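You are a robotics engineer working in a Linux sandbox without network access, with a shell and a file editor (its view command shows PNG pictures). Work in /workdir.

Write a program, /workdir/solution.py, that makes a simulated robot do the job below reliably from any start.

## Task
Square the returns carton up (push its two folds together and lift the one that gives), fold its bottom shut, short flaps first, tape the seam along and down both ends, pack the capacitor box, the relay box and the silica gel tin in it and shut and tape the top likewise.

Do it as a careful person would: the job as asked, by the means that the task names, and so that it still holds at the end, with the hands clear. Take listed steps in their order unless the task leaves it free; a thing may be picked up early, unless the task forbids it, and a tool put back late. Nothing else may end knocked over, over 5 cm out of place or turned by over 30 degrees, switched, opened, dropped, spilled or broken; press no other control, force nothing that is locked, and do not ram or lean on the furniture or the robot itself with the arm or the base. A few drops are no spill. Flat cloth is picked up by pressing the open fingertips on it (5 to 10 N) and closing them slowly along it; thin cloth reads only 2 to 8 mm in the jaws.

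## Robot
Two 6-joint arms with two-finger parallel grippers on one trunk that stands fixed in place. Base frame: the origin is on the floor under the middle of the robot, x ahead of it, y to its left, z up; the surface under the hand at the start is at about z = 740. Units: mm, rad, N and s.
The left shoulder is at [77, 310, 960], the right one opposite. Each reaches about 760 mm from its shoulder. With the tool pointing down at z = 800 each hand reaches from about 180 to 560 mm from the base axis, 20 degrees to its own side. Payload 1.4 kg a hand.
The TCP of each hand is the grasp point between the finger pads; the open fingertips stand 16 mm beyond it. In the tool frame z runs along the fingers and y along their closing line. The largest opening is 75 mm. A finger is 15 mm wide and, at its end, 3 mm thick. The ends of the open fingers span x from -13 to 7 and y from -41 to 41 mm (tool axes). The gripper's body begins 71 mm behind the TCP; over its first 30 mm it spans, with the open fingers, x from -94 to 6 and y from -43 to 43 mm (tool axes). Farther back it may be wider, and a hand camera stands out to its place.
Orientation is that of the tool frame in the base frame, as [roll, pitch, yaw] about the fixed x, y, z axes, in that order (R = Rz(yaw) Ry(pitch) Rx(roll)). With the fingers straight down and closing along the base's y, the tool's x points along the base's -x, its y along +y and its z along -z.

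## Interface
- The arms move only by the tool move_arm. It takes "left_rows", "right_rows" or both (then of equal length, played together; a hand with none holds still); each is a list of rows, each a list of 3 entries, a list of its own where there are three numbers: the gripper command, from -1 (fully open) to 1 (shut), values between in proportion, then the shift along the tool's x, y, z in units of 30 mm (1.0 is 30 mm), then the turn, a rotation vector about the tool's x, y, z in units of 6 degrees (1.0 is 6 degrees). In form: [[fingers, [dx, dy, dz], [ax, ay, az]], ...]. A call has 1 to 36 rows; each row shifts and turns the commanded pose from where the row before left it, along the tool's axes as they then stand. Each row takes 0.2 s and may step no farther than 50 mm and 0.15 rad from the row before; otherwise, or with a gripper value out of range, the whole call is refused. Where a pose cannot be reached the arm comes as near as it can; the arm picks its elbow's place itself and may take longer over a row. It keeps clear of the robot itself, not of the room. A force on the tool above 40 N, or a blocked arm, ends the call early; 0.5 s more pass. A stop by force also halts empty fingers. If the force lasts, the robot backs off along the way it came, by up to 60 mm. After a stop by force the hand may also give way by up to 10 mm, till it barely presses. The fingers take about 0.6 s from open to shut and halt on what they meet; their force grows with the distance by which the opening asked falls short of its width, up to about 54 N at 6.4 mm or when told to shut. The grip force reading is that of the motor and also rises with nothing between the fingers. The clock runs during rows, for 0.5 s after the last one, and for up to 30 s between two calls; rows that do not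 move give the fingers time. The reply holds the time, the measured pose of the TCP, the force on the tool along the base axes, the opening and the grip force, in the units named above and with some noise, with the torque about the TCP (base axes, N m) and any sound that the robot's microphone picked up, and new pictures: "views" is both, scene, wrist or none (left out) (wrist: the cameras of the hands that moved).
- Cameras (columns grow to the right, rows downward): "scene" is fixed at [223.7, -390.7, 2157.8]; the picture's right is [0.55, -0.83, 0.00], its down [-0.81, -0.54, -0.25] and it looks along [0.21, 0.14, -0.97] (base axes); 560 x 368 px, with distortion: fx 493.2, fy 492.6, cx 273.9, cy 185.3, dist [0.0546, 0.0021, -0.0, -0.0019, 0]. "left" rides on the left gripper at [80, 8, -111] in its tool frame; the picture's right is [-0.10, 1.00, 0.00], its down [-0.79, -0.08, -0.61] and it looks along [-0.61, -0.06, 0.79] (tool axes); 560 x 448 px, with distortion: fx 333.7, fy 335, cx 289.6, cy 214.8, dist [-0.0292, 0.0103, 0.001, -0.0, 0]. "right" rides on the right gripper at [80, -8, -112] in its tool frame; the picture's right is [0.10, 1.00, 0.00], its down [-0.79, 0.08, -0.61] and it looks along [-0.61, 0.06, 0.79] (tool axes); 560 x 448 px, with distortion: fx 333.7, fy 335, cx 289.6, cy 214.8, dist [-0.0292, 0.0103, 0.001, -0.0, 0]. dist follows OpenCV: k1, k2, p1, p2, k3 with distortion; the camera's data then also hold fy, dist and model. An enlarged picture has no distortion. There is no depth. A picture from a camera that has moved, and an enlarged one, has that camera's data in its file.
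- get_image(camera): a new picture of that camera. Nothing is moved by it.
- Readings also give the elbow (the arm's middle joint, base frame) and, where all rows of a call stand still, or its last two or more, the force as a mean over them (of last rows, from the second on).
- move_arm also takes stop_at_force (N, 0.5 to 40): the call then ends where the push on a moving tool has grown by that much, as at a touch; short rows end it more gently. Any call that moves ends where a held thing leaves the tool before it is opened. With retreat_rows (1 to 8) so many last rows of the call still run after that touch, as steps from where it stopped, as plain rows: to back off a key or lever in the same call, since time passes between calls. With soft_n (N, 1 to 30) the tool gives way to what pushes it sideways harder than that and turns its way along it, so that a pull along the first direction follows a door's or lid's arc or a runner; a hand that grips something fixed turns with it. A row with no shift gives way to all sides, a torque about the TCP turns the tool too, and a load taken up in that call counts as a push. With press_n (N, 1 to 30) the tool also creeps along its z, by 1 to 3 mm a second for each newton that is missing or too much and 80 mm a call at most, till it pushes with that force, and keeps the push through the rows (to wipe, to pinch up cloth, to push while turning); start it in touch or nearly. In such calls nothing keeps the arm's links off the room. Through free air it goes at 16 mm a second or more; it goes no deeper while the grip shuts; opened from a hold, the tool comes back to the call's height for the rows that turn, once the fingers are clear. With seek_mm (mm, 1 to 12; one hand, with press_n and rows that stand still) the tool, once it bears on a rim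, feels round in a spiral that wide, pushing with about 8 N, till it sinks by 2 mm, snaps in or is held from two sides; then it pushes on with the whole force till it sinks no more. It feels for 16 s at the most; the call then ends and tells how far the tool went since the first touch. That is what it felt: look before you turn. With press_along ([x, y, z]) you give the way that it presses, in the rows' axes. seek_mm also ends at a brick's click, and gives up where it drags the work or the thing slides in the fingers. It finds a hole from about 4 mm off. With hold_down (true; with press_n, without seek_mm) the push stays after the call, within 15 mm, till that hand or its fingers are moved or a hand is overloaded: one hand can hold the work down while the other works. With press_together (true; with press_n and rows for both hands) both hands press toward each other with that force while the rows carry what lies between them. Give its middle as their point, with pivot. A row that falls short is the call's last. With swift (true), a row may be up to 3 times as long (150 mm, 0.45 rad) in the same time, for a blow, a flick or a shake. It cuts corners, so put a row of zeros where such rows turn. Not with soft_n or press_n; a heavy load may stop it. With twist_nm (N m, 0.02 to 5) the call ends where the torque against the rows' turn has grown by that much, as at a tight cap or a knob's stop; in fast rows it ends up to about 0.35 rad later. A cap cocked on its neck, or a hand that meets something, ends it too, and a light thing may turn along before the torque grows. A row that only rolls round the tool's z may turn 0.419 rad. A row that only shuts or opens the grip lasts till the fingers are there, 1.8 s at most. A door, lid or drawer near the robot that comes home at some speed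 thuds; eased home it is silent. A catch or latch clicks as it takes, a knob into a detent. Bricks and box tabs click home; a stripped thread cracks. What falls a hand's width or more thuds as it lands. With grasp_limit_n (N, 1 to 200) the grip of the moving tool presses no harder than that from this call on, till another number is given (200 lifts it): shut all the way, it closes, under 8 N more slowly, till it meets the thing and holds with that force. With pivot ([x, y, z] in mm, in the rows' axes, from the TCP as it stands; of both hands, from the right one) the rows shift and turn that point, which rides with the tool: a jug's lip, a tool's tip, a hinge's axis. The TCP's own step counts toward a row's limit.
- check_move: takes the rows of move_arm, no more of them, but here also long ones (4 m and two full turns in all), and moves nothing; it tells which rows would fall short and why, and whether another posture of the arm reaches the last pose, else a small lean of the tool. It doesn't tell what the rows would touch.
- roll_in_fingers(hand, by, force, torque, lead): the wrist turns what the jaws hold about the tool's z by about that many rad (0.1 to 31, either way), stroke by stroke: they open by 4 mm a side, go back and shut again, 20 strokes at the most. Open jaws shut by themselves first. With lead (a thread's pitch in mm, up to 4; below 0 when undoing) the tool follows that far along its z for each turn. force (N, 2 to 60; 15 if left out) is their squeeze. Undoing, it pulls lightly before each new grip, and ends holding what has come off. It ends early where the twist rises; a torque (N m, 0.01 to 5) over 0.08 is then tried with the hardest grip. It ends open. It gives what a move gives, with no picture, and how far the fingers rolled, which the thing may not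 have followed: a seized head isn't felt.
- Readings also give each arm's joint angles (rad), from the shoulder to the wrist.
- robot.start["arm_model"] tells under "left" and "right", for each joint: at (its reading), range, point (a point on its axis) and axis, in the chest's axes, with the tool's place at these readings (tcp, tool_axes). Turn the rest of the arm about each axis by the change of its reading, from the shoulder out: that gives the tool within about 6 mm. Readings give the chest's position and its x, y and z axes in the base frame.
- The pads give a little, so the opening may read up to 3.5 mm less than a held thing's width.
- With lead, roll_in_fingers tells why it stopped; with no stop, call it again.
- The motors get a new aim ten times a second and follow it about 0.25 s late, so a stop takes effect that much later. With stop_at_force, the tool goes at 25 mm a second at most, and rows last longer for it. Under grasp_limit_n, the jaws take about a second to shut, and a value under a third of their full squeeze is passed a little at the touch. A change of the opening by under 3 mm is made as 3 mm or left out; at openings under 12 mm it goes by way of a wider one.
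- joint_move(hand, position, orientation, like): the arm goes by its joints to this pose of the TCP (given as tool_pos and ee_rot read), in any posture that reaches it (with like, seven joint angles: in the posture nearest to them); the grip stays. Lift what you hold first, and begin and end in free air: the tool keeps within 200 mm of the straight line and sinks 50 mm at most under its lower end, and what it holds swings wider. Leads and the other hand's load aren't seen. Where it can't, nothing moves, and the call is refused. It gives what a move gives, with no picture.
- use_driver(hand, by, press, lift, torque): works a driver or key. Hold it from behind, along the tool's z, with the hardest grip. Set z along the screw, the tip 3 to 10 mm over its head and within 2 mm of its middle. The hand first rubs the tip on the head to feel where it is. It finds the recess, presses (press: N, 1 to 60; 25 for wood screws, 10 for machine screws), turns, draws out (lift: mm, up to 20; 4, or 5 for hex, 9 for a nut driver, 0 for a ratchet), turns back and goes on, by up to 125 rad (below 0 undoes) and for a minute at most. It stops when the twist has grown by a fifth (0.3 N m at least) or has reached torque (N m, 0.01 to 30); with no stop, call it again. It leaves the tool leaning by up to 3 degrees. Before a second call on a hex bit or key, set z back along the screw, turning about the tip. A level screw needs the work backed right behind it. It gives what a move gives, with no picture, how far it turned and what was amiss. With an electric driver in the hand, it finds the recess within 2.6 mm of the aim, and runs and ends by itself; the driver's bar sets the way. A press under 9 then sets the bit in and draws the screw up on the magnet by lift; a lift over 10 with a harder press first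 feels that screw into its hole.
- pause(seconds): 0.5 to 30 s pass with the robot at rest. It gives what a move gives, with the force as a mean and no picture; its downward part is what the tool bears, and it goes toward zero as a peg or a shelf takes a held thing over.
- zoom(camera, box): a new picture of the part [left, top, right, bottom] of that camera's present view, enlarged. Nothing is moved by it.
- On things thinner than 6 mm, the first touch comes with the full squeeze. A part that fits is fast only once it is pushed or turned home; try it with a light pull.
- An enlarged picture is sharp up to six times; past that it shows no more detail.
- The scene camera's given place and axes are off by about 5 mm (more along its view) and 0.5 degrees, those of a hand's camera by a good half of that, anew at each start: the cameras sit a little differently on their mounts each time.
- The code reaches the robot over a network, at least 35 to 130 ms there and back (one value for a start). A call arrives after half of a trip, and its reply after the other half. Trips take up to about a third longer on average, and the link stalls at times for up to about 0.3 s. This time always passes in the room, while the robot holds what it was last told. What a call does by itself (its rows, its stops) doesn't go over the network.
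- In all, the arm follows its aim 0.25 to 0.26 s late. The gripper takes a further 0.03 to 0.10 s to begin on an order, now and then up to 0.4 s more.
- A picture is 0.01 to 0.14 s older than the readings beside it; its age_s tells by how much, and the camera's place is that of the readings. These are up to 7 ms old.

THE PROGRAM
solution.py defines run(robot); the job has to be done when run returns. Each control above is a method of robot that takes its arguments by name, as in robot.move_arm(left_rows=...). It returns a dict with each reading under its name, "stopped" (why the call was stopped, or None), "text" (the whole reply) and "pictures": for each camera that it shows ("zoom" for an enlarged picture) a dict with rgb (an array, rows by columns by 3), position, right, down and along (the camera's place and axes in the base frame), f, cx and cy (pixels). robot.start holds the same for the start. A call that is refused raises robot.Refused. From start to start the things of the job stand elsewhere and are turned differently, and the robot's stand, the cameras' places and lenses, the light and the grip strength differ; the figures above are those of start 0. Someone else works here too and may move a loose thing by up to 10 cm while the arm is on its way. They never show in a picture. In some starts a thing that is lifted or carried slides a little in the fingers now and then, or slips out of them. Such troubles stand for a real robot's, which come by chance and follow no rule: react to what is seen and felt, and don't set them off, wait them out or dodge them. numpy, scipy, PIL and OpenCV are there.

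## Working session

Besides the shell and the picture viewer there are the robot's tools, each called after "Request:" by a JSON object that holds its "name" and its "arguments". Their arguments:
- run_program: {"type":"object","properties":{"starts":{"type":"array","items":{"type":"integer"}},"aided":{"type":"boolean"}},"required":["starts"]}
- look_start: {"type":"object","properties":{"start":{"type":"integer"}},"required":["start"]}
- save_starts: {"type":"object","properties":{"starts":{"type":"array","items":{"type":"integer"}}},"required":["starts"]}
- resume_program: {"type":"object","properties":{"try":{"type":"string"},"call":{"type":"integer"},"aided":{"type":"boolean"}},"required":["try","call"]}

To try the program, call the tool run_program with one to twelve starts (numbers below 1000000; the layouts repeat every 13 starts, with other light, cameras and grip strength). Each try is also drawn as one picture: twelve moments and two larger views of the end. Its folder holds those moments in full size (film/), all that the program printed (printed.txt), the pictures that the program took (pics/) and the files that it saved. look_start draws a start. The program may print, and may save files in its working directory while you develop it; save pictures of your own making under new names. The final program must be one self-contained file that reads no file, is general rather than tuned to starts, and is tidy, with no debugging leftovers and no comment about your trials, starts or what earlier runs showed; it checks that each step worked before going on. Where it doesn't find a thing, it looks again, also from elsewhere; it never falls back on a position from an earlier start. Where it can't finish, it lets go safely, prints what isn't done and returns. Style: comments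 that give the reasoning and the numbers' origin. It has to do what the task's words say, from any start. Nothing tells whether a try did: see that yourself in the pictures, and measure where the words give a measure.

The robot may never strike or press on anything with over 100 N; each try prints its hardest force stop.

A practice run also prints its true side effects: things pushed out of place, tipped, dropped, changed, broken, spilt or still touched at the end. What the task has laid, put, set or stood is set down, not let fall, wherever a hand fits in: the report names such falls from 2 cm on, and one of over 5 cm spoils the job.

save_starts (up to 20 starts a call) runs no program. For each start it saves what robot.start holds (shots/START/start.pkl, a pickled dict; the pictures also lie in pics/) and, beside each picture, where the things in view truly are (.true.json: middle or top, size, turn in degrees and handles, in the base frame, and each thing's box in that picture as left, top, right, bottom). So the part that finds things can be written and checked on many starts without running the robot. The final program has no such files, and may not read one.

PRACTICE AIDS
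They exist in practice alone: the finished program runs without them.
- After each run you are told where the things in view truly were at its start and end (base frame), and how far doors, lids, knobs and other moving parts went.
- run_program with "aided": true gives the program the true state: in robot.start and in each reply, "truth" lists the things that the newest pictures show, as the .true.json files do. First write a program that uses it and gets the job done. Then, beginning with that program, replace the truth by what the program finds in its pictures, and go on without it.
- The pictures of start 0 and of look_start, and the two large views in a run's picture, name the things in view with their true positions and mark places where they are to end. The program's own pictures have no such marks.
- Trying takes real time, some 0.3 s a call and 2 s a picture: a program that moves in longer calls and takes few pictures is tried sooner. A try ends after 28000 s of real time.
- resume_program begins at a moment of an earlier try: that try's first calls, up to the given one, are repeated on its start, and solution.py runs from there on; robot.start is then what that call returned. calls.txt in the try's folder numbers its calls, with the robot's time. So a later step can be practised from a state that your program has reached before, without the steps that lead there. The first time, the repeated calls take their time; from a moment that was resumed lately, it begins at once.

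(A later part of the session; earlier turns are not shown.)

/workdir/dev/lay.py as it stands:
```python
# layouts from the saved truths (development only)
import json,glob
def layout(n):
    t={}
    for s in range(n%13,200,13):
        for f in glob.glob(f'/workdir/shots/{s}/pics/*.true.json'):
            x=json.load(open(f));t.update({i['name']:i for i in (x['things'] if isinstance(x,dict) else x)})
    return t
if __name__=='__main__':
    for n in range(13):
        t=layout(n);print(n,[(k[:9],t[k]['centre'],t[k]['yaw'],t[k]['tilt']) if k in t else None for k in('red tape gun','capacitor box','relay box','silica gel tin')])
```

```bash
cd /workdir; cat src/g_folding.py
```

```text
class Folding(Bench):
    """Squares the carton up, folds its flaps and turns it over."""

    def square_up(self):
        if self.carton.skew < 35:
            self.shove(self.opening_spot(), lambda flat: self.opening_room(flat)[0] > 7)
            flat = self.carton
            self.lift_fold(30 if self.trial else 27)
            self.look(flat, skew=8)
        if self.carton.skew < 35:
            self.carton = self.eyes.flat()[0]
            raise Trouble("the carton's fold did not give")

    def opening_room(self, flat):
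        """The room for opening the flat carton where it lies, and the left hand's lean and slant."""
        arms, others = self.arms, self.others()
        landings = np.array([flat.at(u, 0, 0) for u in (-235, -215, 215, 235)])
        bare = min(self.table.gap(landings).min() - 8, self.table.gap(flat.rim() - 15 * flat.u).min() + 14)
        if bare < 5 or abs(flat.yaw - 5) > 27:
            return min(bare, 0), None
        right = arms.least_room("right", [tip("right", down(flat.yaw, lean, side), flat.at(u, 0, height)) for u, height, lean, side in (
            (230, 10, 10, -10), (140, 20, 10, -10), (110, 140, 24, -15), (-50, 145, 32, -15))], others, 1)
        ways = list(itertools.product((5, 15, 25, 35), (-33, -42)))
        rooms = np.min([arms.room("left", *stack(tip("left", down(flat.yaw, lean, min(side, slant)), flat.at(u, 0, 8))
                                                for lean, side in ways), others, 1)
                        for u, slant in ((-245, 0), (-200, 0), (-228, -48))], 0)
        best = np.argmax(np.minimum(rooms, 16))
        return min(bare, right, rooms[best]), ways[best]

    def opening_spot(self):
        """A place near the work spot where the flat carton can be opened even if it lies 2 cm off."""
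        best = -np.inf, None
        for yaw in (2, 12, -8):
            flats = [[self.carton.but(x=x, y=y, yaw=yaw) for x in range(320, 501, 20)] for y in range(-420, -119, 20)]
            rooms = np.float32([[min(self.opening_room(flat)[0], 14) for flat in row] for row in flats])
            scores = (rooms + cv2.erode(rooms, np.ones((3, 3)))).ravel()
            best = max(best, *((score - 0.03 * np.linalg.norm(flat.at(-60, 0, 0) - WORK_SPOT), flat)
                               for score, flat in zip(scores, sum(flats, []))), key=lambda spot: spot[0])
            if best[0] > 24:
                break
        return best[1]

    def lift_fold(self, hardest):
        """The left fingertip stands against the left fold. The right one pushes the other fold toward
        it and lifts. The walls buckle under some 20 N, and that fold swings up on its 170 mm wall."""
        arms, flat, u = self.arms, self.carton, self.carton.u
        pad = vec(-3, 5, 6)
        folds = {"left": flat.at(-226, 0, 1), "right": flat.at(225, 0, 0)}
        lean, side = self.opening_room(flat)[1]

        def poses(force, inward=0.0, up=10.0, angle=0.0, hold=1):
            # The right finger overhangs a little: it then bears on the upper wall, which buckles soonest.
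            R = down(flat.yaw, np.interp(angle, (10, 90), (10, 32)), np.interp(angle, (10, 60), (-10, -15)))
            held = down(flat.yaw, lean, np.interp(angle, (60, 105), (side, -48)))
            push = unit((inward - 410) * u - up * Z)
            return {"left": tip("left", held, folds["left"], 0.85 * force * u - hold * max(3.5, 0.3 * force) * Z),
                    "right": place("right", R, pad, folds["right"] - inward * u + up * Z, force * push)}

        def arc(angle):
            # The toggle's push falls off quickly as the wall rises.
            force = np.interp(angle, (8, 12, 20, 30, 45, 75), (hardest, 15, 9, 7, 5, 3))
            return poses(force, 170 - 167 * np.cos(angle * DEG), 3 + 169 * np.sin(angle * DEG), angle)

        def apart(out, up):
            return {h: (p - out * SIDE[h] * u + up * Z, R) for h, (p, R) in poses(0, hold=0).items()}

        def span():
            return np.linalg.norm(arms.point("right", pad) - arms.point("left"))

        arms.travel(apart(0, 22), self.boxes(), dict(left=1, right=1))
        if not self.still_there():
            return
        for hand in HANDS:
            folds[hand] = folds[hand] + (arms.land(hand) - TABLE_Z) * Z
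        # The slanted left finger would dig into the mat if it slid, so the carton is pushed up to it.
        arms.move(apart(0, 0), poses(3, 20), poses(5, 38), poses(11, 38), step=5, settle=3)
        gave, before = self.both_bear(dict(left=u, right=-u), 7.5), span()
        for hand, point in (("left", FINGERTIP), ("right", pad)):
            folds[hand] = folds[hand] + u * ((arms.point(hand, point) - folds[hand]) @ u)
        # The folds of a carton that has not opened stay as far apart; at 40 degrees they are 23 mm closer.
        gave = (gave and arms.move(poses(13, 0, 22), poses(16, 0, 30), poses(hardest, 0, 32), step=3, settle=2)
                and arms.move(*[arc(angle) for angle in (*np.arange(10.5, 21, 1.5), *range(22, 41, 3))], step=12)
                and 11 < before - span() < 45)
        if gave or MOCK:
            # A crease keeps some 60 % of a bend that is held, so the walls are taken beyond square.
            arms.move(*[arc(angle) for angle in range(43, 119, 3)], step=12)
            arms.wait(5)
            arms.move(*[arc(angle) for angle in range(113, 69, -4)], step=10)
            arms.move({"left": arms.shifted("left", -20 * u + 25 * Z), "right": arms.shifted("right", 70 * u + 10 * Z)}, step=10)
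            self.carton = flat.moved(x=-62 * u[0], y=-62 * u[1]).but(skew=66)
        else:
            arms.move(poses(0, 0, 20, hold=0), apart(22, 40), step=10)

    def take_flaps(self, grips):
        """Pinches flaps of the working end ({hand: arguments of Carton.pinch})."""
        arms = self.arms
        arms.travel({h: self.carton.pinch(*grip, back=52) for h, grip in grips.items()},
                    self.boxes(), dict.fromkeys(grips, -0.5))
        self.expect(self.still_there(), "the carton has been moved")
        self.expect(arms.move({h: self.carton.pinch(*grip) for h, grip in grips.items()}, step=12), "a finger met a flap's edge")
        arms.fingers(dict.fromkeys(grips, 1), 4, grasp_limit_n=45)
        self.mind_flaps(grips)

    def mind_flaps(self, hands):
        self.expect(all(1 < self.arms.width(hand) < 8 for hand in hands), "a flap is not in the jaws")

    def leave_flaps(self, hands):
        arms = self.arms
        self.mind_flaps(hands)
        arms.fingers(dict.fromkeys(hands, 0.2))
        arms.move({h: arms.shifted(h, -58 * arms.command[h][1][:, 2]) for h in hands}, step=15)

    def twist(self, farthest):
        """Takes the open sleeve by both long flaps and draws them past each other, to bend its creases
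        beyond square. On the way it is carried to the work spot, just clear of the table."""
        arms, now = self.arms, self.carton
        twisted, square = (self.free_spot(now.but(yaw=FOLD_YAW, skew=skew), 25) for skew in (farthest, 90))
        there, back = now.way_to(twisted, 6), twisted.way_to(square, 5)
        stages = [(now, 52), *((c, 0) for c in there + back), (square, 52)]
        grips = {}
        # Pulled apart near two opposite corners, the sleeve has no wish to turn. A flap may
        # be bent by up to 14 degrees, which eases the wrist, and it still springs back.
        for hand, side, askews in (("left", FAR, (0, 12)), ("right", NEAR, (0, -13))):
            options = list(itertools.product([side], (0, 30, 60, 85, 100), range(-75, 46, 15), (1, -1), askews))
            rooms = np.min([arms.room(hand, *stack(c.pinch(*grip, back=out) for grip in options),
                                      self.others() + c.boxes(side), 0) for c, out in stages], 0)
            grips[hand] = options[np.argmax(np.minimum(rooms, 15) + np.abs(options) @ vec(0, 0.05, -0.02, 0, -0.1))]
            print("   grip", grips[hand], rooms.max())

        def poses(carton, up=5.0):
            return {h: (p + up * Z, R) for h in HANDS for p, R in [carton.pinch(*grips[h])]}

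        self.take_flaps(grips)
        arms.move(*map(poses, there), step=12, swing=0.07)
        arms.wait(12)
        arms.move(*map(poses, back), poses(square, 0), step=12, swing=0.07)
        self.carton = square
        self.leave_flaps(HANDS)
        self.look(now, skew=8)

    def true_up(self):
        """The creases spring back by some 35 degrees. A sleeve that is left askew by over 15 degrees
        collapses when its flaps are pushed."""
        if abs(self.carton.skew - 90) > 7:
            self.twist(90 + np.sign(90 - self.carton.skew) * (35 + 6 * self.trial))
        self.expect(abs(self.carton.skew - 90) < 7 + 2 * self.trial, "the carton does not stay square")

    def stand_up(self):
        """Lifts the near end by its upper flap. The far lower edge slides in until the carton's
        weight is over it; from there on the carton turns about that edge."""
        arms, lying = self.arms, self.carton
        if lying.pitch > 45:
            return
        upright = self.free_spot(lying.but(pitch=90, yaw=FOLD_YAW, skew=max(lying.skew, 70)), 25)
        edge = lying.but(pitch=45).outline()[..., 2].argmin()
        start, end = (c.outline().reshape(-1, 3)[edge] for c in (lying, upright))
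        way = []
        for pitch in (0, 12, 24, 36, 48, 58, 68, 78, 87):
            t = min(pitch / 58, 1)
            c = lying.but(pitch=pitch, yaw=lying.yaw + t * (FOLD_YAW - lying.yaw), skew=lying.skew + t * (upright.skew - lying.skew))
            x, y, _ = start + t * (end - start) - c.outline().reshape(-1, 3)[edge]
            # The flap bends a little on the way, which spares the wrist a third of the turn.
            way.append(c.moved(x=x, y=y).bent(FAR, np.interp(pitch, (0, 12, 75, 87), (-15, -5, 7, 19))))

        stages = [(c, 0) for c in way[::2]] + [(way[0], 52), (way[-1], 52)]
        grips = list(itertools.product(range(-60, 91, 30), range(-60, 61, 15), (1, -1)))
        rooms = np.array([np.min([arms.room(hand, *stack(c.pinch(FAR, *grip, back=back) for grip in grips),
                                            self.others() + c.boxes(FAR), 0) for c, back in stages], 0) for hand in HANDS])
        # Held in the middle and straight on, the carton is least inclined to twist.
        hand, grip = np.unravel_index(np.argmax(np.minimum(rooms, 22) - np.abs(grips) @ vec(0.1, 0.12, 0)), rooms.shape)
        print("   grip", HANDS[hand], grips[grip], rooms[hand, grip], upright.middle)
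        hand, grip = HANDS[hand], grips[grip]
        self.eyes.make_way(np.array([c.outline() for c in way]), self.boxes(), [OTHER[hand]])
        self.take_flaps({hand: (FAR, *grip, -15)})
        # Carried a little high, the lower edge slides without catching on the mat.
        poses = [c.pinch(FAR, *grip) for c in (*way[1:], way[-1])]
        arms.move(*[{hand: (p + up * Z, R)} for (p, R), up in zip(poses, (3, 8, 12, 12, 12, 12, 10, 6, 0))], step=15)
        self.carton = upright
        self.leave_flaps([hand])
        self.look(lying, skew=8)
        self.expect(self.carton.pitch > 45, "the carton did not stand up")

    def fold_short_flaps(self):
        """A fingertip on each short flap pushes it in beyond square, so that it stays nearly shut.
        Pushing off the middle, toward the sharp corners, squares a skewed carton on the way."""
        self.bring(FOLD_YAW, 45)
        arms, carton = self.arms, self.carton
        # Over the goods there is room for 115 degrees: the flap's edge then comes down to 64 mm.
        farthest = 115 if carton.under == SHUT else 125
        aside = np.clip(0.7 * (90 - carton.skew), -19, 19)

        @functools.cache
        def state(angle):
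            return carton.but(skew=np.interp(angle, (0, 25), (carton.skew, 90))).bent(LEFT, angle).bent(RIGHT, angle)

        def pose(hand, heading, tilt, slant, angle, off=3.0):
            hinge, half, out, normal = state(angle).flap(LEFT if hand == "left" else RIGHT)
            R = (turn(carton.v, -SIDE[hand] * np.interp(angle, (20, 90), (30, slant)) * DEG)
                 @ turn(carton.u, tilt * DEG) @ down(carton.yaw - heading * SIDE[hand]))
            return tip(hand, R, hinge + 66 * out - off * normal + aside * unit(half))

        ways = {}
        for hand in HANDS:
            other_half = box(carton.at(200 * SIDE[hand], 0, 300), (400, 600, 600), carton.frame)
            ways[hand] = arms.easiest(
                hand, itertools.product((90, 75, 105, 60, 45, 30), (10, 20, 0, 30), (20, 10, 30, 40)),
                lambda way: [pose(hand, *way, *at) for at in ((0, 45), (30,), (65, 30), (90,), (farthest,))],
                self.others() + state(farthest).boxes() + [other_half], 1, 12)
            print("   grip", ways[hand], arms.least_room(hand, [pose(hand, *ways[hand], *at) for at in ((0, 45), (30,), (65, 30), (90,), (farthest,))], self.others() + state(farthest).boxes() + [other_half], 1))

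        def poses(angle, off=3.0):
            return {h: pose(h, *ways[h], angle, off) for h in HANDS}

        arms.travel(poses(0, 45), self.boxes(), dict(left=1, right=1))
        self.expect(self.still_there(), "the carton has been moved")
        self.expect(arms.move(*[poses(angle) for angle in np.linspace(0, farthest, 14)], step=7), "a short flap is blocked")
        arms.wait(20)
        arms.move(*[poses(angle) for angle in np.linspace(farthest, 65, 5)], poses(65, 30), step=12)
        self.carton = state(75)
        view = self.look(skew=5)
        self.expect(is_folded(view, self.carton, LEFT) and is_folded(view, self.carton, RIGHT), "a short flap stands open")

    def fold_long_flap(self, side):
        """The left hand takes a long flap by its left corner and bends it in. For the first one,
        the right hand holds the short flaps down with the back of its fingers meanwhile."""
        if self.carton.flaps[side]:
            return
        self.bring(FOLD_YAW, 30 if side == FAR and self.carton.under == SHUT else 45)
        arms, carton, s = self.arms, self.carton, 1 if side == FAR else -1
        grip = (103 * s, -74 * s, -s)

        def bend(angles, lower=4.0):
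            poses = [carton.bent(side, angle).pinch(side, *grip) for angle in angles]
            # The last few degrees may be more than the wrist can do.
            arms.move(*[{"left": (p - lower * Z, R)} for i, (p, R) in enumerate(poses)
                        if i < 2 or inverse("left", p - lower * Z, R)[1] > 0.005], step=12)

        def back_of_fingers(heading, height):
            # Leaning by 39 degrees, the fingers' sloping backs lie level across both flaps.
            R = down(carton.yaw + heading, 39, 0, 180)
            return place("right", R, vec(-53, 0, -25), carton.at(0, -38, carton.top() - 6 + height))

        self.take_flaps({"left": (side, *grip)})
        if side == FAR:
            swept = [b for angle in (0, 16, 32, 48) for b in carton.bent(FAR, angle).boxes()[6:7]]
            heading = arms.easiest("right", range(92, 50, -6), lambda o: [back_of_fingers(o, up) for up in (48, -12)],
                                   self.others() + swept, 1, 15)
            arms.travel({"right": back_of_fingers(heading, 48)}, self.boxes(), {"right": 1})
            arms.move({"right": back_of_fingers(heading, -12)}, step=7)
            bend(range(8, 49, 8))
            arms.move({"right": back_of_fingers(heading, 45)}, step=10)
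            arms.travel({"right": (carton.at(170, -20, carton.top() + 50), down(carton.yaw + 30, 25))},
                        self.others() + carton.bent(side, 48).boxes())
            bend((56, 64, *range(71, 87, 3)))
        else:
            bend((*range(8, 81, 8), 86))
        arms.wait(12)
        bend((75, 65, 55, 50), 0)
        self.leave_flaps(["left"])
        self.carton = carton.bent(side, 47).bent(LEFT, 88).bent(RIGHT, 88)
        self.look(skew=3)

    def tip_over(self):
        """Lifts the carton between two fingertips, which press its end walls near the open end and
        off their middle. As the wrists turn, its weight swings that end toward the robot and up, to
        within some 30 degrees of upright. It is then set on its lowest edge and rolled down flat."""
        arms, before, u = self.arms, self.carton, self.carton.u
        after = self.free_spot(before.but(pitch=90), 25)
        start, end = (c.middle + c.axes @ vec(0, 18, 32) for c in (before, after))
        end, edge = end - 6 * Z, after.at(0, -89, -6)
        rolling = [edge + turn(u, back * DEG) @ (end - edge) for back in (48, 36, 24, 12, 0)]
        clear = 15 + np.linalg.norm((before.outline() - start) @ np.c_[before.v, Z], axis=-1).max()
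        first, last = (vec(x, y, TABLE_Z + clear) for x, y, _ in (start, rolling[0]))
        way = [*((first + t * (last - first), t) for t in np.linspace(0, 1, 5)), *((where, 1) for where in rolling)]
        stages = [(start, 0, 24), (start, 0, 0), *((where, t, 0) for where, t in way[::2]), (end, 1, 0), (end, 1, 28)]
        obstacles = self.others() + [box((start + end) / 2, (248, 400, 500), before.frame)]

        def pose(hand, stance, where, t, out, force=0.0):
            heading, slant, at_first, at_last = stance
            R = (turn(u, (at_first + t * (at_last - at_first)) * DEG) @ turn(before.v, -SIDE[hand] * slant * DEG)
                 @ down(before.yaw + heading))
            return tip(hand, R, where - SIDE[hand] * (124 + out) * u, force * SIDE[hand] * u if force else None)

        stances = {}
        for hand in HANDS:
            options = [(heading, slant, at_last + by, at_last) for heading in range(0, 360, 45) for slant in (22, 38, 55)
                       for by in (90, 75, 60, 40) for at_last in (-30, -15, 0, 15)]
            rooms = np.min([arms.room(hand, *stack(pose(hand, stance, *stage) for stance in options), obstacles, 1)
                            for stage in stages], 0)
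            stances[hand] = options[np.argmax(np.minimum(rooms, 10) + np.array(options) @ vec(0, -0.02, 0.1, -0.1))]
            print("   grip", stances[hand], rooms[options.index(stances[hand])])

        def poses(*stage):
            return {h: pose(h, stances[h], *stage) for h in HANDS}

        arms.travel(poses(*stages[0]), self.boxes(), dict(left=1, right=1))
        self.expect(self.still_there(), "the carton has been moved")
        arms.move(poses(start, 0, 4), poses(start, 0, 0, 8), step=6, settle=3)
        self.expect(self.both_bear(dict(left=u, right=-u), 7), "the fingertips missed the carton")
        arms.move(*[poses(*stage, 0, 8) for stage in way[:5]], step=10, swing=0.07, settle=3)
        arms.move(*[poses(*stage, 0, 8) for stage in way[5:]], step=8, settle=2)
        arms.move(poses(end, 1, 10), poses(*stages[-1]), step=5)
        self.carton = after

    def turn_over(self):
        if self.carton.flaps == SHUT:
            self.carton = self.carton.but(pitch=-90, flaps=OPEN, under=SHUT)
        for _ in range(4):
            pitch = pitch_of(self.look(), self.carton)
            if pitch != self.carton.pitch:
                self.carton = self.carton.but(pitch=pitch)
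                self.look()
            if pitch == 90:
                return
            self.bring(FOLD_YAW, 50)
            self.tip_over()
        raise Trouble("the carton did not turn over")
```

```bash
cd /workdir; cat src/h_taping.py src/i_packing.py src/j_job.py
```

```text
class Taping(Bench):
    """Handles the tape gun."""

    def take_gun(self, grasp):
        arms = self.arms
        arms.travel({"right": self.gun.pose(grasp, 70)}, self.boxes(), {"right": -0.6})
        view = self.eyes.from_hand("right")
        gun, misfit = fit_outline(view, red_mask(view), self.gun, dict(x=4, y=4, yaw=2))
        self.expect(misfit < 0.45 and np.linalg.norm(gun.centre - self.gun.centre) < 45, "the tape gun is not where it was")
        self.gun = gun
        if arms.move({"right": gun.pose(grasp, 50)}, {"right": gun.pose(grasp)}, step=15):
            arms.fingers({"right": 1}, 4, grasp_limit_n=200)
            self.held["right"], arms.load["right"] = (gun, grasp), grasp.balls()
            arms.move({"right": gun.pose(grasp, 28)}, step=8)
        self.mind_gun()

    def mind_gun(self):
        self.expect(17 < self.arms.width("right") < 27, "the tape gun is not in the hand")  # its handle is 21 mm thick

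    def put_gun(self, gun, grasp):
        arms = self.arms
        arms.move({"right": gun.pose(grasp, -3)}, step=5)
        arms.fingers({"right": -0.6})
        del self.held["right"]
        arms.load["right"], self.gun = NOTHING, gun
        arms.move({"right": gun.pose(grasp, 70)})

    def carry_gun(self, goal):
        """Moves the gun to a goal unless it is there, lying on its side and just clear of the table."""
        arms = self.arms
        if np.linalg.norm(goal.centre - self.gun.centre) < 25 and abs(wrap(goal.yaw - self.gun.yaw)) < 10:
            return
        grasps = [Grasp(tilt, -1, side) for side in (0, 10, 20) for tilt in (20, 32, 45)]
        grasp = arms.easiest("right", grasps, lambda grasp: [gun.pose(grasp, up) for gun in (self.gun, goal) for up in (0, 70)],
                             self.table.tall + self.carton.boxes(), -0.6, 15)
        self.take_gun(grasp)
        gun = self.gun
        self.gun_home = self.gun_home or gun
        way = [gun.moved(t * (goal.x - gun.x), t * (goal.y - gun.y), t * wrap(goal.yaw - gun.yaw)) for t in np.linspace(0, 1, 6)]
        arms.move(*[{"right": gun.pose(grasp, 28)} for gun in way], step=15)
        self.mind_gun()
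        self.put_gun(goal, grasp)

    def return_gun(self):
        home = self.gun_home
        self.carry_gun(home)
        self.find_gun()
        print("      home", home.centre, home.yaw, self.gun.centre, self.gun.yaw)
        self.expect(np.linalg.norm(home.centre - self.gun.centre) < 32 and abs(wrap(home.yaw - self.gun.yaw)) < 15,
                    "the tape gun is not back in its place")

    def tape(self):
        """The left hand presses the long flaps shut, astride the seam, while the right one tapes."""
        arms = self.arms
        self.bring(TAPE_YAW, 25)
        self.carry_gun(GUN_READY)
        carton = self.carton

        def astride(height, force=0.0):
            return tip("left", down(carton.yaw - 90, 44), carton.at(-35, 0, carton.top() + height), -force * Z)

        arms.travel({"left": astride(85)}, self.boxes(), {"left": -1})
        self.expect(self.still_there(), "the carton has been moved")
        arms.move({"left": astride(45)}, {"left": astride(20, 6)}, {"left": astride(2, 25)}, step=6, settle=2)
        self.expect(MOCK or abs(arms.point("left")[2] - TABLE_Z - carton.top()) < 20, "the flaps do not go flat")
        self.take_gun(TAPING)
        # A strip that has gone astray is covered by the next, laid a little to one side.
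        self.roll_tape(carton.but(flaps=SHUT), (0, 6, -6)[self.trial % 3], 0.5 * self.trial)
        self.carton = carton.but(flaps=SHUT)
        seam = seam_taped(self.look(), self.carton).mean()
        tails = [self.eyes.tail(hand, self.carton, self.boxes()) for hand in HANDS]
        print("      taped", seam, tails)
        # A full tail is 60 mm long. Those of the top run into those of the bottom.
        if not MOCK and (seam < 0.95 or min(tails) < (90 if carton.under == SHUT else 50)):
            self.carton = self.carton.but(flaps=carton.flaps)
            raise Trouble("the tape does not cover the seam and both ends")

    def roll_tape(self, carton, aside, harder):
        """Draws the roller up the right end, along the seam and down the left end. Places are those
        of the roller's axis, from the middle of the carton's top: it has a radius of 12 mm."""
        arms = self.arms
        roller, top = TAPING.in_tool(Gun.ROLLER), carton.at(0, 0, carton.top())
        weights = (TAPING.in_tool(vec(15, -8, 0)), 4), (vec(-44, 0, -70), 4)  # the gun and the hand
        error = vec(0, 0, 0)  # where the roller is read to be, less where it is on the carton
        trim = vec(0, 0, 0)  # what the command needs beyond that

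        def pose(u, height, swing, force=0 * X):
            R = carton.frame @ turn(Y, -swing * DEG) @ np.c_[-Z, X, -Y] @ TAPING.axes
            return place("right", R, roller, top + carton.frame @ (vec(u, 0, height) + error + trim), carton.frame @ force, weights)

        def read():
            return (arms.point("right", roller) - top) @ carton.frame

        def go(*stations, step=8):
            """Gives by how much the roller falls short of the last station."""
            arms.move(*[{"right": pose(*station)} for station in stations], step=step, settle=2)
            self.mind_gun()
            u, height = stations[-1][:2]
            short = vec(u, 0, height) + error - read()
            print("      ", np.round(stations[-1][:3]), "short", short.round(), "F", (arms.force("right") @ carton.frame + 4.5 * Z).round(), "trim", trim.round(), "err", error.round(), arms.sounds.count("rip"))
            return short

        def roll(normal, newtons, *stations, pull=1.2):
            """Along one face. The soft wrist trails and strays, which is made up for as it goes."""
            for station in stations:
                short = go((*station, -newtons * normal + pull * np.cross(normal, Y)))
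                self.expect(MOCK or abs(short @ normal) < 28 and np.abs(short).max() < 40, "the roller has lost its way on the carton")
                trim[:] = np.clip(trim + vec(0.5, 0.8, 0.5) * (short - normal * (normal @ short)), -25, 25)
                error[:] -= 0.7 * normal * (normal @ short) * (not MOCK)

        def beside(height, force=0.0):
            return tip("left", down(carton.yaw - 90, 38, -30), carton.at(-75, 66, carton.top() + height), -force * Z)

        arms.travel({"right": pose(172, -62, -8)}, self.others() + carton.boxes())
        short = go((172, -64, -8))
        error[1] = aside - short[1] - self.eyes.off_seam(carton, arms.point("right", roller))
        trim += short + error
        free = trim.copy()
        go((146, -64, -8))
        # The tape sticks from some 4 N on, and is then heard to rip off the roll.
        # Much more than that would push the carton from under the left hand.
        for newtons in vec(4.7, 5.7, 6.7) + harder:
            roll(X, newtons, (136, -64, -8), (136, -62, -8), pull=0)
            arms.sounds = []
            roll(X, newtons, (136, -50, -8), (136, -38, -8), (136, -26, -8))
            if "rip" in arms.sounds or MOCK:
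                break
        roll(X, newtons, (136, -14, -8), (136, -3, -8))
        trim[::2] = free[::2]
        go((134, 8, -6, -3 * X), (126, 20, -3, -1.5 * X), (110, 22, 0, -1.2 * X))
        roll(Z, 3, (110, 12, 2))
        roll(Z, 5, (110, 12, 2), *[(u, 12, 8) for u in (90, 68, 46, 25)])
        roll(Z, 5, (25, 12, 8), pull=-0.5)
        # The tape now holds the flaps, and the left hand can leave the seam. Should the carton
        # shift meanwhile, the roller goes with it.
        before = read()
        arms.move({"left": arms.shifted("left", 70 * Z)}, step=10)
        arms.fingers({"left": 1})
        arms.move({"left": beside(45)}, {"left": beside(10, 5)}, {"left": beside(0, 17)}, step=10, settle=2)
        error[:2] += (read() - before)[:2]
        roll(Z, 5, *[(u, 12, np.interp(u, (-112, 0), (52, 12))) for u in (0, -25, -50, -72, -94, -112)])
        # The roller drops off the far edge when its axis is 4 to 14 mm beyond, which tells where that edge is.
        for u in range(-126, -190, -9):
            edge = read()[0]
            if go((u, 12, 52, -5 * Z - 1.2 * X))[2] > 9:
                break
        error[0], trim[::2] = edge + 129, free[::2]
        go((-150, -6, 52, -1.2 * Z), (-142, -8, 52, -1.2 * Z))
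        roll(-X, 4.2 + harder, (-136, -8, 52), *[(-136, height, 52) for height in (-10, -22, -34, -46, -58, -66)])
        # Drawn away by some 10 cm, the tape snaps.
        trim[:] = free
        go((-170, -58, 45), (-215, -25, 32), (-205, 50, 22), step=12)
        arms.move({"left": beside(60)}, step=10)
        arms.travel({"right": self.gun.pose(TAPING, 28)}, self.others() + carton.boxes())
        self.mind_gun()
        self.put_gun(self.gun, TAPING)


class Packing(Bench):
    """Packs the goods. The right hand reaches into the carton; the left one passes it what lies too far."""
    # Places (u, v) on the carton's floor that the hand can reach between the upright flaps.
    SLOTS = {"capacitor box": (-42, -29), "relay box": (-42, 40), "silica gel tin": (58, -12)}
    LEANS = (0, 10, 20, 30, 40)

    def hold_rooms(self, hand, goods, holds, boxes):
        """The room for each hold (columns) on each of some goods (rows), on it and above it."""
        p, R = stack(good.pose(hold) for good in goods for hold in holds)
        rooms = [self.arms.room(hand, p + by, R, boxes, -1) for by in (0 * Z, 50 * Z, R @ vec(20, 0, -75))]
        return np.min(rooms, 0).reshape(len(goods), len(holds))

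    def best_hold(self, hand, good, lean, boxes):
        """The best hold with this lean, and its worth: the room, less a share for being askew.
        Jaws that are up to 24 degrees off a box's sides still pull it straight as they shut."""
        headings = range(0, 360, 15) if good.round else [way + off for way in (0, 180) for off in (0, -12, 12, -24, 24)]
        holds = list(itertools.product(headings, [lean], (0, -10, 10, -20, 20)))
        askew = [0.35 * abs(side) + 0.3 * abs(wrap(heading, 180)) * (not good.round) for heading, _, side in holds]
        worth = np.minimum(self.hold_rooms(hand, [good], holds, boxes)[0], 15) - askew
        return worth.max(), holds[worth.argmax()]

    def slot(self, name):
        """The places that a good passes on its way down into the carton, where it ends in its slot."""
        carton, (u, v), height = self.carton, self.SLOTS[name], Good.SIZES[name][2]
        return [Good(name, carton.at(u, share * v, 8 + height + up), carton.yaw + 90)
                for up, share in ((215, 0), (170, 0), (125, 0), (80, 0), (60, 1), (0, 1))]

    def find_good(self, name):
        """Looks for a good with the scene camera, and where that fails, with the left hand's."""
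        self.goods[name] = None
        self.eyes.make_way(grid(np.arange(260, 740, 40), np.arange(-80, 400, 40)), self.boxes())
        self.goods[name] = self.eyes.good(self.eyes.view(), name, self.boxes())
        for x, y in ((420, 120), (560, 120), (420, 270), (560, 270), (380, -10)):
            if self.goods[name]:
                return
            spot = vec(x, y, TABLE_Z + 6 + Good.SIZES[name][2])
            good, score = match_rim(self.eyes.peer("left", spot, Z, self.boxes(), 210), Good(name, spot, 0), 110, 1.5)
            self.goods[name] = good if score > 0.55 else None
        self.expect(self.goods[name], "the %s is not to be found" % name)

    def take_good(self, hand, name, hold):
        arms, guess = self.arms, self.goods[name]
        p, R = guess.pose(hold)
        arms.travel({hand: (p + R @ vec(20, 0, -75), R)}, self.boxes(), {hand: -1})
        seen, score = match_rim(self.eyes.from_hand(hand), guess, 45, 1.0, 5)
        x, y, _ = seen.top - guess.top
        good = self.goods[name] = guess.moved(x, y, 0 if guess.round else wrap(seen.yaw - guess.yaw, 180))
        self.expect(score > 0.22 and np.hypot(x, y) < 35 and abs(good.yaw - guess.yaw) < 15, "the %s is not where it was" % name)
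        arms.move({hand: good.pose(hold, 38)}, step=12)
        # The lower fingertip feels for what the good stands on; both then shut some 12 mm above that.
        tilt = 41 * abs(np.sin(hold[2] * DEG))
        height = arms.land(hand, 75) - tilt - (good.top[2] - good.size[2])
        self.expect(MOCK or height < 24, "a finger came down on the %s" % name)
        arms.move({hand: arms.shifted(hand, (5 + max(12 - tilt, 0)) * Z)}, step=5)
        arms.fingers({hand: 1}, 7, grasp_limit_n=12)  # no harder than is good for a light box
        self.held[hand], arms.load[hand] = (good, hold), good.balls(hold)
        arms.move({hand: arms.shifted(hand, 55 * Z)}, step=8)
        self.mind_good(hand)

    def mind_good(self, hand):
        good = self.held[hand][0]
        self.expect(MOCK or abs(self.arms.width(hand) + 1 - good.size[1]) < 5, "the %s is not in the hand" % good.name)

    def put_good(self, hand, good, hold, away):
        """Lowers a good until it stands, and lets go. `away` is where the hand goes from there."""
        arms = self.arms
        self.mind_good(hand)
        arms.move({hand: good.pose(hold, 25)}, step=10)
        arms.land(hand, 55)
        self.expect(MOCK or arms.pose(hand)[0][2] - good.pose(hold)[0][2] < 22, "the %s came down on something" % good.name)
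        self.mind_good(hand)
        arms.fingers({hand: 1 - (good.size[1] + 10) / 37.5})
        del self.held[hand]
        arms.load[hand] = NOTHING
        arms.move({hand: arms.shifted(hand, 30 * Z)}, *[{hand: pose} for pose in away], step=15)

    def pass_on(self, name, lean, boxes):
        """The left hand sets a good where the right one can take it with this lean."""
        good = self.goods[name]
        places = [Good(name, vec(x, y, TABLE_Z + 4 + good.size[2]), yaw) for x in range(300, 481, 30) for y in range(-40, 141, 30)
                  for yaw in ([0] if good.round else range(0, 180, 30)) if x > MAP[self.table.edge, 0, 0] + 35]
        gaps = np.array([box_gaps((place.top + place.rim()[0] - 20 * Z, 0), boxes).min() for place in places])
        places = [place for place, gap in zip(places, gaps) if gap > 30]
        self.expect(places, "there is no place to pass the %s on" % name)
        headings = range(0, 360, 45 if good.round else 180)
        taking = self.hold_rooms("right", places, [(heading, lean, 0) for heading in headings], boxes).max(1)
        # On the bare mat a good stands straighter than on the edge of the board.
        bare = np.array([self.table.gap(place.top + place.rim()[0]).min() > 0 for place in places])
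        plans = []
        for own in (*self.LEANS, -15):
            worth, hold = self.best_hold("left", good, own, boxes)
            holds = [(heading, own, 0) for heading in headings]
            putting = self.hold_rooms("left", places, holds, boxes)
            scores = np.minimum(np.minimum(putting.max(1), taking), 18) + 4 * bare
            best = scores.argmax()
            plans.append((min(worth + 6, scores[best]) + 0.2 * worth - 0.03 * abs(own), hold, places[best], holds[putting[best].argmax()]))
        worth, hold, place, put = max(plans, key=lambda plan: plan[0])
        print("   grip", round(worth), hold, place.top, place.yaw, put)
        self.take_good("left", name, hold)
        self.arms.travel({"left": place.pose(put, 55)}, self.boxes(), step=25)
        self.put_good("left", place, put, [place.pose(put, 70)])
        self.goods[name] = place

    def pack(self, name):
        arms = self.arms
        self.look()
        self.bring(FOLD_YAW, 40)
        if self.trial or not self.goods[name]:
            self.find_good(name)
        way = self.slot(name)
        holds = list(itertools.product((0, 180), range(10, 36, 5), (0, -6, 6, -12, 12)))
        rooms = arms.room("right", *stack(good.pose(hold) for good in way for hold in holds), self.carton.well(), -0.6).reshape(len(way), -1)
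        # Brushing a flap from the inside does no harm, but coming down on its edge does.
        worth = np.minimum(rooms[:4].min(0), 20) + np.minimum(rooms[4:].min(0), 6) - np.abs(holds) @ vec(0, 0.05, 0.3)
        hold = holds[worth.argmax()]
        print("   grip", hold, rooms[:, worth.argmax()])
        good, self.goods[name] = self.goods[name], None
        boxes, self.goods[name] = self.boxes(), good
        if self.best_hold("right", good, hold[1], boxes)[0] < 8:
            self.pass_on(name, hold[1], boxes)
        taking = self.best_hold("right", self.goods[name], hold[1], boxes)[1]
        self.eyes.make_way(np.vstack([self.goods[name].top + 120 * CIRCLE, self.carton.rim()]), self.boxes(), ["left"])
        self.take_good("right", name, taking)
        arms.travel({"right": way[0].pose(hold)}, self.boxes(), step=25)
        self.mind_good("right")
        self.expect(self.still_there(), "the carton has been moved")
        self.expect(arms.move(*[{"right": good.pose(hold)} for good in way[1:4]], step=10, stop_at_force=12) or MOCK, "the hand met a flap's edge")
        arms.move({"right": way[4].pose(hold)}, step=6)
        self.put_good("right", way[5], hold, [good.pose(hold) for good in way[4::-1]])
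        del self.goods[name]


class Job(Folding, Taping, Packing):
    """The steps of the job, and what is done when one of them fails."""

    def steps(self):
        def shut(end):
            return [("fold the %s's short flaps" % end, self.fold_short_flaps),
                    ("fold the %s's far flap" % end, lambda: self.fold_long_flap(FAR)),
                    ("fold the %s's near flap" % end, lambda: self.fold_long_flap(NEAR)),
                    ("tape the %s" % end, self.tape)]

        return [("find the things", self.survey), ("open the carton", self.square_up), ("stand it up", self.stand_up),
                ("square it up", self.true_up), *shut("bottom"), ("turn it over", self.turn_over),
                *[("pack the " + name, lambda name=name: self.pack(name)) for name in Good.SIZES],
                *shut("top"), ("put the tape gun back", self.return_gun)]

    def back_off(self, hand):
        """Takes a hand straight away from whatever it is near, by the way that frees it best."""
        arms = self.arms
        p, R = arms.command[hand] = arms.pose(hand)
        ways = [length * way for length in (0, 60, 120, 200) for way in (Z, -R[:, 2], unit(Z - R[:, 2]))]

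        def worth(by):
            q, spare = inverse(hand, *stack((p + t * by, R) for t in (0.25, 0.5, 0.75, 1)))
            gaps = box_gaps(arms.balls(hand, q), self.boxes() + FIXED).min(-1)
            return min(gaps[-1], 25) + min(gaps.min(), 0) + 1000 * min(spare.min() - 0.02, 0) - 0.02 * np.linalg.norm(by)

        arms.move({hand: (p + max(ways, key=worth), R)}, step=10, stop_at_force=15)

    def let_go(self):
        """Frees both hands. What they carry is set down where it was picked up."""
        arms = self.arms
        for hand in HANDS:
            if hand in self.held and arms.width(hand) < 10:
                del self.held[hand]
                arms.load[hand] = NOTHING
        for hand in sorted(HANDS, key=lambda hand: hand not in self.held):
            if hand not in self.held and arms.grip[hand] > 0 and arms.width(hand) > 1:
                arms.fingers({hand: max(0.6 - arms.width(hand) / 37.5, -1)})
            self.back_off(hand)
        for hand, (thing, hold) in list(self.held.items()):
            arms.travel({hand: thing.pose(hold, 40)}, self.boxes(), step=25)
            if isinstance(thing, Gun):
                self.put_gun(thing, hold)
            else:
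                self.put_good(hand, thing, hold, [thing.pose(hold, 70)])

    def recover(self):
        """Finds out anew where the carton and the gun are."""
        carton = self.carton
        if carton.flaps == carton.under == OPEN and carton.skew > 35:
            self.look(carton.but(pitch=0), carton.but(pitch=90), carton.but(pitch=0, skew=2), skew=8)
        else:
            self.look()
        self.find_gun()

    def attempt(self, name, step):
        for self.trial in range(5):
            try:
                if self.trial and self.gun:
                    self.let_go()
                    self.recover()
                step()
                return True
            except (Trouble, self.arms.robot.Refused) as trouble:
                print("Trying to %s: %s." % (name, trouble))
        return False

    def stand_back(self):
        if self.gun:
            self.let_go()
            self.eyes.make_way(self.carton.outline(), self.boxes())


def run(robot):
    job = Job(robot)
    steps = job.steps()
    undone = [name for name, _ in itertools.dropwhile(lambda step: job.attempt(*step), steps)]
    job.attempt("stand back", job.stand_back)
    print("Not done: %s." % ", ".join(undone) if undone else "The carton is packed and taped.")
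```

Request:
{"name": "resume_program", "arguments": {"try": "071_start51", "call": 17, "aided": true}}

```text
start 51: the program crashed; ended at 116 s after 40 calls; force stops 3, the hardest at 47 N; side effects: w carton back is still touched; w carton left is still touched; picture: runs/073_start51/film.png
truly, at the start (base frame, mm): returns carton middle [480.0, -142.0, 742.0], turned -91.0 degrees; capacitor box middle [714.0, 235.0, 765.0], turned -141.0 degrees; returns carton inside top [435.0, -142.0, 828.0], turned -91.0 degrees; relay box middle [562.0, 145.0, 766.0], turned -66.0 degrees; silica gel tin middle [528.0, 26.0, 768.0], turned 131.0 degrees; returns carton left bottom flap middle [390.0, -106.0, 749.0], turned to 0.0 degrees (shut 90.0, open 0.0); returns carton front bottom flap middle [386.0, -141.0, 742.0], turned to 0.0 degrees (shut 90.0, open 0.0); returns carton back bottom flap middle [384.0, -311.0, 752.0], turned to 0.0 degrees (shut 90.0, open 0.0); returns carton left wall middle [480.0, -107.0, 749.0], turned to 2.0 degrees (shut 90.0, open 0.0); returns carton back wall middle [478.0, -312.0, 752.0], turned to 178.0 degrees (shut 90.0, open 0.0); returns carton left top flap middle [570.0, -108.0, 749.0], turned to 0.0 degrees (shut 90.0, open 0.0); returns carton front top flap middle [573.0, -143.0, 742.0], turned to 0.0 degrees (shut 90.0, open 0.0); returns carton back top flap middle [571.0, -313.0, 752.0], turned to 0.0 degrees (shut 90.0, open 0.0)
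truly, at the end (base frame, mm): returns carton middle [459.0, -149.0, 757.0], turned -84.0 degrees; capacitor box middle [714.0, 235.0, 765.0], turned -141.0 degrees; returns carton inside top [419.0, -144.0, 846.0], turned -84.0 degrees; relay box middle [562.0, 145.0, 766.0], turned -66.0 degrees; silica gel tin middle [528.0, 26.0, 768.0], turned 131.0 degrees; returns carton back wall middle [479.0, -315.0, 788.0], turned to 176.2 degrees (shut 90.0, open 0.0); returns carton left wall middle [456.0, -113.0, 763.0], turned to 3.8 degrees (shut 90.0, open 0.0); returns carton back bottom flap middle [386.0, -325.0, 794.0], turned to 0.2 degrees (shut 90.0, open 0.0); returns carton right bottom flap middle [393.0, -360.0, 788.0], turned to 0.1 degrees (shut 90.0, open 0.0); returns carton left top flap middle [545.0, -103.0, 759.0], turned to -2.9 degrees (shut 90.0, open 0.0); returns carton front top flap middle [552.0, -139.0, 753.0], turned to 3.5 degrees (shut 90.0, open 0.0); returns carton back top flap middle [572.0, -305.0, 782.0], turned to -0.0 degrees (shut 90.0, open 0.0); returns carton left bottom flap middle [366.0, -122.0, 768.0], turned to 0.0 degrees (shut 90.0, open 0.0); returns carton front bottom flap middle [366.0, -159.0, 763.0], turned to 0.2 degrees (shut 90.0, open 0.0); returns board middle [560.0, 144.0, 744.0], turned -66.0 degrees; red tape gun middle [537.0, -572.0, 769.0], turned -4.0 degrees
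truly, parts that move: returns carton left bottom flap turns from 90 (shut) to 0 (open) degrees: 0 at the start, 0 to 0 on the way, 0 at the end; returns carton front bottom flap turns from 90 (shut) to 0 (open) degrees: 0 at the start, 0 to 0.2 on the way, 0.2 at the end; returns carton back bottom flap turns from 90 (shut) to 0 (open) degrees: 0 at the start, 0 to 0.4 on the way, 0.2 at the end; returns carton left wall turns from 90 (shut) to 0 (open) degrees: 2 at the start, 2 to 3.8 on the way, 3.8 at the end; returns carton back wall turns from 90 (shut) to 0 (open) degrees: 178 at the start, 176.2 to 178 on the way, 176.2 at the end; returns carton left top flap turns from 90 (shut) to 0 (open) degrees: 0 at the start, -2.9 to 0 on the way, -2.9 at the end; returns carton front top flap turns from 90 (shut) to 0 (open) degrees: 0 at the start, 0 to 3.5 on the way, 3.5 at the end; returns carton back top flap turns from 90 (shut) to 0 (open) degrees: 0 at the start, 0 to 0 on the way, -0 at the end
Traceback (most recent call last):
  File "solution.py", line 10, in run
    a.travel({'right':P(-40,35)},j.others());z=a.land('right')-750
    ~~~~~~~~^^^^^^^^^^^^^^^^^^^^^^^^^^^^^^^^
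  File "/workdir/src/b_motion.py", line 175, in travel
    raise Trouble("a pose is out of the %s arm's reach" % hand)
dbg.Trouble: a pose is out of the right arm's reach
```

```bash
cd /workdir; cat dev/har.py; cat runs/073_start51/printed.txt | head -120
```

```text
# development harness for the real program: logging, pictures, truth comparison, checkpoints
from dbg import *
import dbg,time,traceback
from lay import layout
class Counter:
    def __init__(s,robot,n=0):s.robot,s.n,s.start=robot,n,robot.start;s.Refused=getattr(robot,'Refused',RuntimeError)
    def __getattr__(s,k):
        f=getattr(s.robot,k)
        def g(**a):s.n+=1;return f(**a)
        return g
WATCH=set();J=[None];NP=[0];VERB=[1]
def pic(view,name,things=(),marks=()):
    im=view.rgb[:,:,::-1].copy()
    if view.hidden.any():
        m=view.hidden.astype(np.uint8);im[cv2.dilate(m,np.ones((3,3)))>m]=(255,255,0)
    for th in things:
        m=view.drawn(th.outline() if hasattr(th,'outline') else [th.top+th.rim()[0]]);im[cv2.dilate(m,np.ones((3,3)))>m]=(255,0,0)
    for p in marks:cv2.circle(im,np.int32(view.pixels(p)).tolist(),3,(0,0,255),-1)
    NP[0]+=1;f=f'v{NP[0]:03d}_{name}';cv2.imwrite(f+'.jpg',im);pickle.dump(view,open(f+'.pkl','wb'));return f
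def desc(c):
    if isinstance(c,Carton):return f'C({c.x:.0f},{c.y:.0f},y{c.yaw:.0f},p{c.pitch:.0f},s{c.skew:.0f})'
    if isinstance(c,Gun):return f'G({c.x:.0f},{c.y:.0f},y{c.yaw:.0f})'
    if isinstance(c,Good):return f'{c.name[:3]}({np.round(c.top).astype(int)},y{c.yaw:.0f})'
    return str(c)
def tstate(tag=''):
    a=J[0].arms
    if MOCK:return
    t=truth(a);o=[]
    for n,x in sorted(t.items()):
        if 'now' in x:
            if abs(x['now'])>=4 and n!='back wall' and not(n=='right wall' and 'left wall' in t):o.append(''.join(w[0] for w in n.replace('back','k').split()).upper()+f"={x['now']:.0f}")
        elif n=='carton':
            o.append(f"{np.array(x['centre']).astype(int)} y{x['yaw']+90:.0f} t{x['tilt']}")
            th=t['left wall']['now'] if 'left wall' in t else t['right wall']['now'] if 'right wall' in t else 180-t['back wall']['now'] if 'back wall' in t else 90
            u=turn(Z,x['yaw']*DEG)@X;v=np.cross(Z,u);c=vec(*x['centre'])
            if x['tilt']<20:o.append(f"mid={np.round(c+85*np.cos(th*DEG)*u)[:2]}")
            else:
                e=85*np.cos(th*DEG)*u+87*np.sin(th*DEG)*v;e2=85*np.cos(th*DEG)*u-87*np.sin(th*DEG)*v;m=J[0].carton.middle
                o.append(f"mid={np.round(min(c+e,c+e2,key=lambda p:np.linalg.norm((p-m)[:2])))[:2]}")
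        elif n in Good.SIZES and (J[0].carton.under==SHUT or tag=='end'):o.append(f"{n[:3]}{np.array(x['centre']).astype(int)}y{x['yaw']:.0f}t{x['tilt']}")
        elif 'tape' in n and 'gun' not in n:o.append(str(x))
        elif 'gun' in n and isinstance(J[0].held.get('right',[0])[0],Gun):o.append(f"gun{np.round((vec(*x['centre'])-J[0].carton.at(0,0,J[0].carton.top()))@J[0].carton.frame)} y{x['yaw']:.0f} t{x['tilt']}")
    if t:print('   T',tag,*o)
    return t
_fit=fit_outline;LAST=[None]
def fit2(view,mask,guess,steps):
    r=_fit(view,mask,guess,steps)
    if LAST[0] is not view:print('   fit',pic(view,'fit',[r[0]]),desc(r[0]),f'{r[1]:.3f}')
    LAST[0]=view;return r
dbg.fit_outline=fit2
_rim=match_rim
def rim2(view,guess,reach,*a,**k):
    r=_rim(view,guess,reach,*a,**k)
    if reach<200:print('   rim',pic(view,'rim',[r[0]]),desc(r[0]),f'{r[1]:.2f}')
    return r
dbg.match_rim=rim2
def traced(cls,name,after=None):
    f=getattr(cls,name)
    def g(s,*a,**k):
        r=f(s,*a,**k)
        if after:after(s,r,a)
        return r
    setattr(cls,name,g)
if MOCK:
    Eyes.carton=lambda s,g,o,**k:(g[0],0.,None);dbg.is_folded=lambda *a:True;dbg.pitch_of=lambda v,c:c.pitch;dbg.seam_taped=lambda *a:np.ones(3);dbg.tape_along=lambda *a:[1];_r2=rim2;dbg.match_rim=lambda v,g,reach,*a:(g,1.) if reach==45 else _r2(v,g,reach,*a);traced(Bench,'survey',lambda s,r,a:setattr(Table,'update',lambda *a:None));Bench.still_there=lambda s:True;Eyes.off_seam=lambda *a:0;Job.mind_gun=lambda s:0;Job.mind_flaps=lambda *s:0;Bench.find_gun=lambda s:setattr(s,'gun',s.gun or Gun(496,-468,-12));_f2=fit2;dbg.fit_outline=lambda v,m,g,st:(g,0.) if isinstance(g,Gun) else _f2(v,m,g,st)
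traced(Bench,'look',lambda s,r,a:(print(f'  look t={s.arms.reading["clock"]:.0f}',desc(s.carton)),tstate()))
traced(Bench,'plan_shove',lambda s,r,a:print('  shove',desc(a[0]),'->',desc(r[1][-1]),[(g[0].round(),g[2][:,2].round(1)) for g in r[0].values()]))
traced(Eyes,'line_up',lambda s,r,a:print('  lineup',r))
dbg.DEBUG=lambda v,*m:pic(v,'tip',marks=m)
dbg.PINCH=PINCH=[30]
def SNAP(j,cam='scene',things=(),marks=(),r=260):
    if MOCK:return
    v=j.eyes.around(j.carton.at(0,0,180),r) if cam=='scene' else j.eyes.from_hand(cam)
    v.hidden[:]=False;print('   snap',pic(v,cam,things,marks));return v
dbg.SNAP=SNAP
def _mv(s,r,a):
    if sys._getframe(2).f_code.co_name=="go":return tstate() if "go" in WATCH else None
    if VERB[0]:one(s,f'  {sys._getframe(2).f_code.co_name}:{sys._getframe(2).f_lineno}'+('' if r in(True,None) else ' STOP'),list(a[0]) if isinstance(a[0],dict) else HANDS)
    if VERB[0]>1 or sys._getframe(2).f_code.co_name in WATCH:tstate()
traced(Arms,'land',lambda s,r,a:print('   land',a[0],round(r)))
for n in('move','fingers'):traced(Arms,n,_mv)
def go(robot,verb=1,first=None,last=None,extra=()):
    """runs the job's steps with checkpoints; resumes at the checkpoint named in dev/resume.txt"""
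    quiet();VERB[0]=verb;r=Counter(robot);k0=0
    if robot.start['clock']>1 or MOCK and os.environ.get('CK'):
        f=os.environ.get('CK') or open('/workdir/dev/resume.txt').read().strip()
        job,r.n,k0,NP[0]=pickle.load(open(f,'rb'));job.arms.robot=r;print('resumed',f,robot.start['clock'],job.arms.reading['clock'])
        for k,v in dict(held={},trial=0,gun_home=None).items():job.__dict__.setdefault(k,v)
        if MOCK:robot.r=dict(job.arms.reading);Table.update=lambda *a:None
        k0=dict(fold=3,flaps=4,tape=7,flip=8).get(k0,k0)
    else:job=Job(r)
    J[0]=job;t0=time.time()
    for i,(name,f) in enumerate(job.steps()):
        if i<(k0 if first is None else first):continue
        if i:
            job.arms.robot=None;rd=job.arms.reading;job.arms.reading={k:v for k,v in rd.items() if k not in('pictures','truth')}
            pickle.dump((job,r.n,i,NP[0]),open(f'ck_{i}.pkl','wb'));job.arms.robot=r
        if last is not None and i>last:break
        print(f'== {i} {name} call={r.n} t={job.arms.reading["clock"]:.0f} real={time.time()-t0:.0f} cpu={time.process_time():.0f}')
        try:ok=job.attempt(name,f)
        except Exception as e:
            print('FAILED',name,repr(e));traceback.print_exc(file=sys.stdout,limit=-3);ok=False
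        if not ok:print('GAVE UP',name);break
    else:job.stand_back();print('DONE')
    print('END t=%.0f'%job.arms.reading['clock']);tstate('end')
Traceback (most recent call last):
  File "solution.py", line 10, in run
    a.travel({'right':P(-40,35)},j.others());z=a.land('right')-750
    ~~~~~~~~^^^^^^^^^^^^^^^^^^^^^^^^^^^^^^^^
  File "/workdir/src/b_motion.py", line 175, in travel
    raise Trouble("a pose is out of the %s arm's reach" % hand)
dbg.Trouble: a pose is out of the right arm's reach
```

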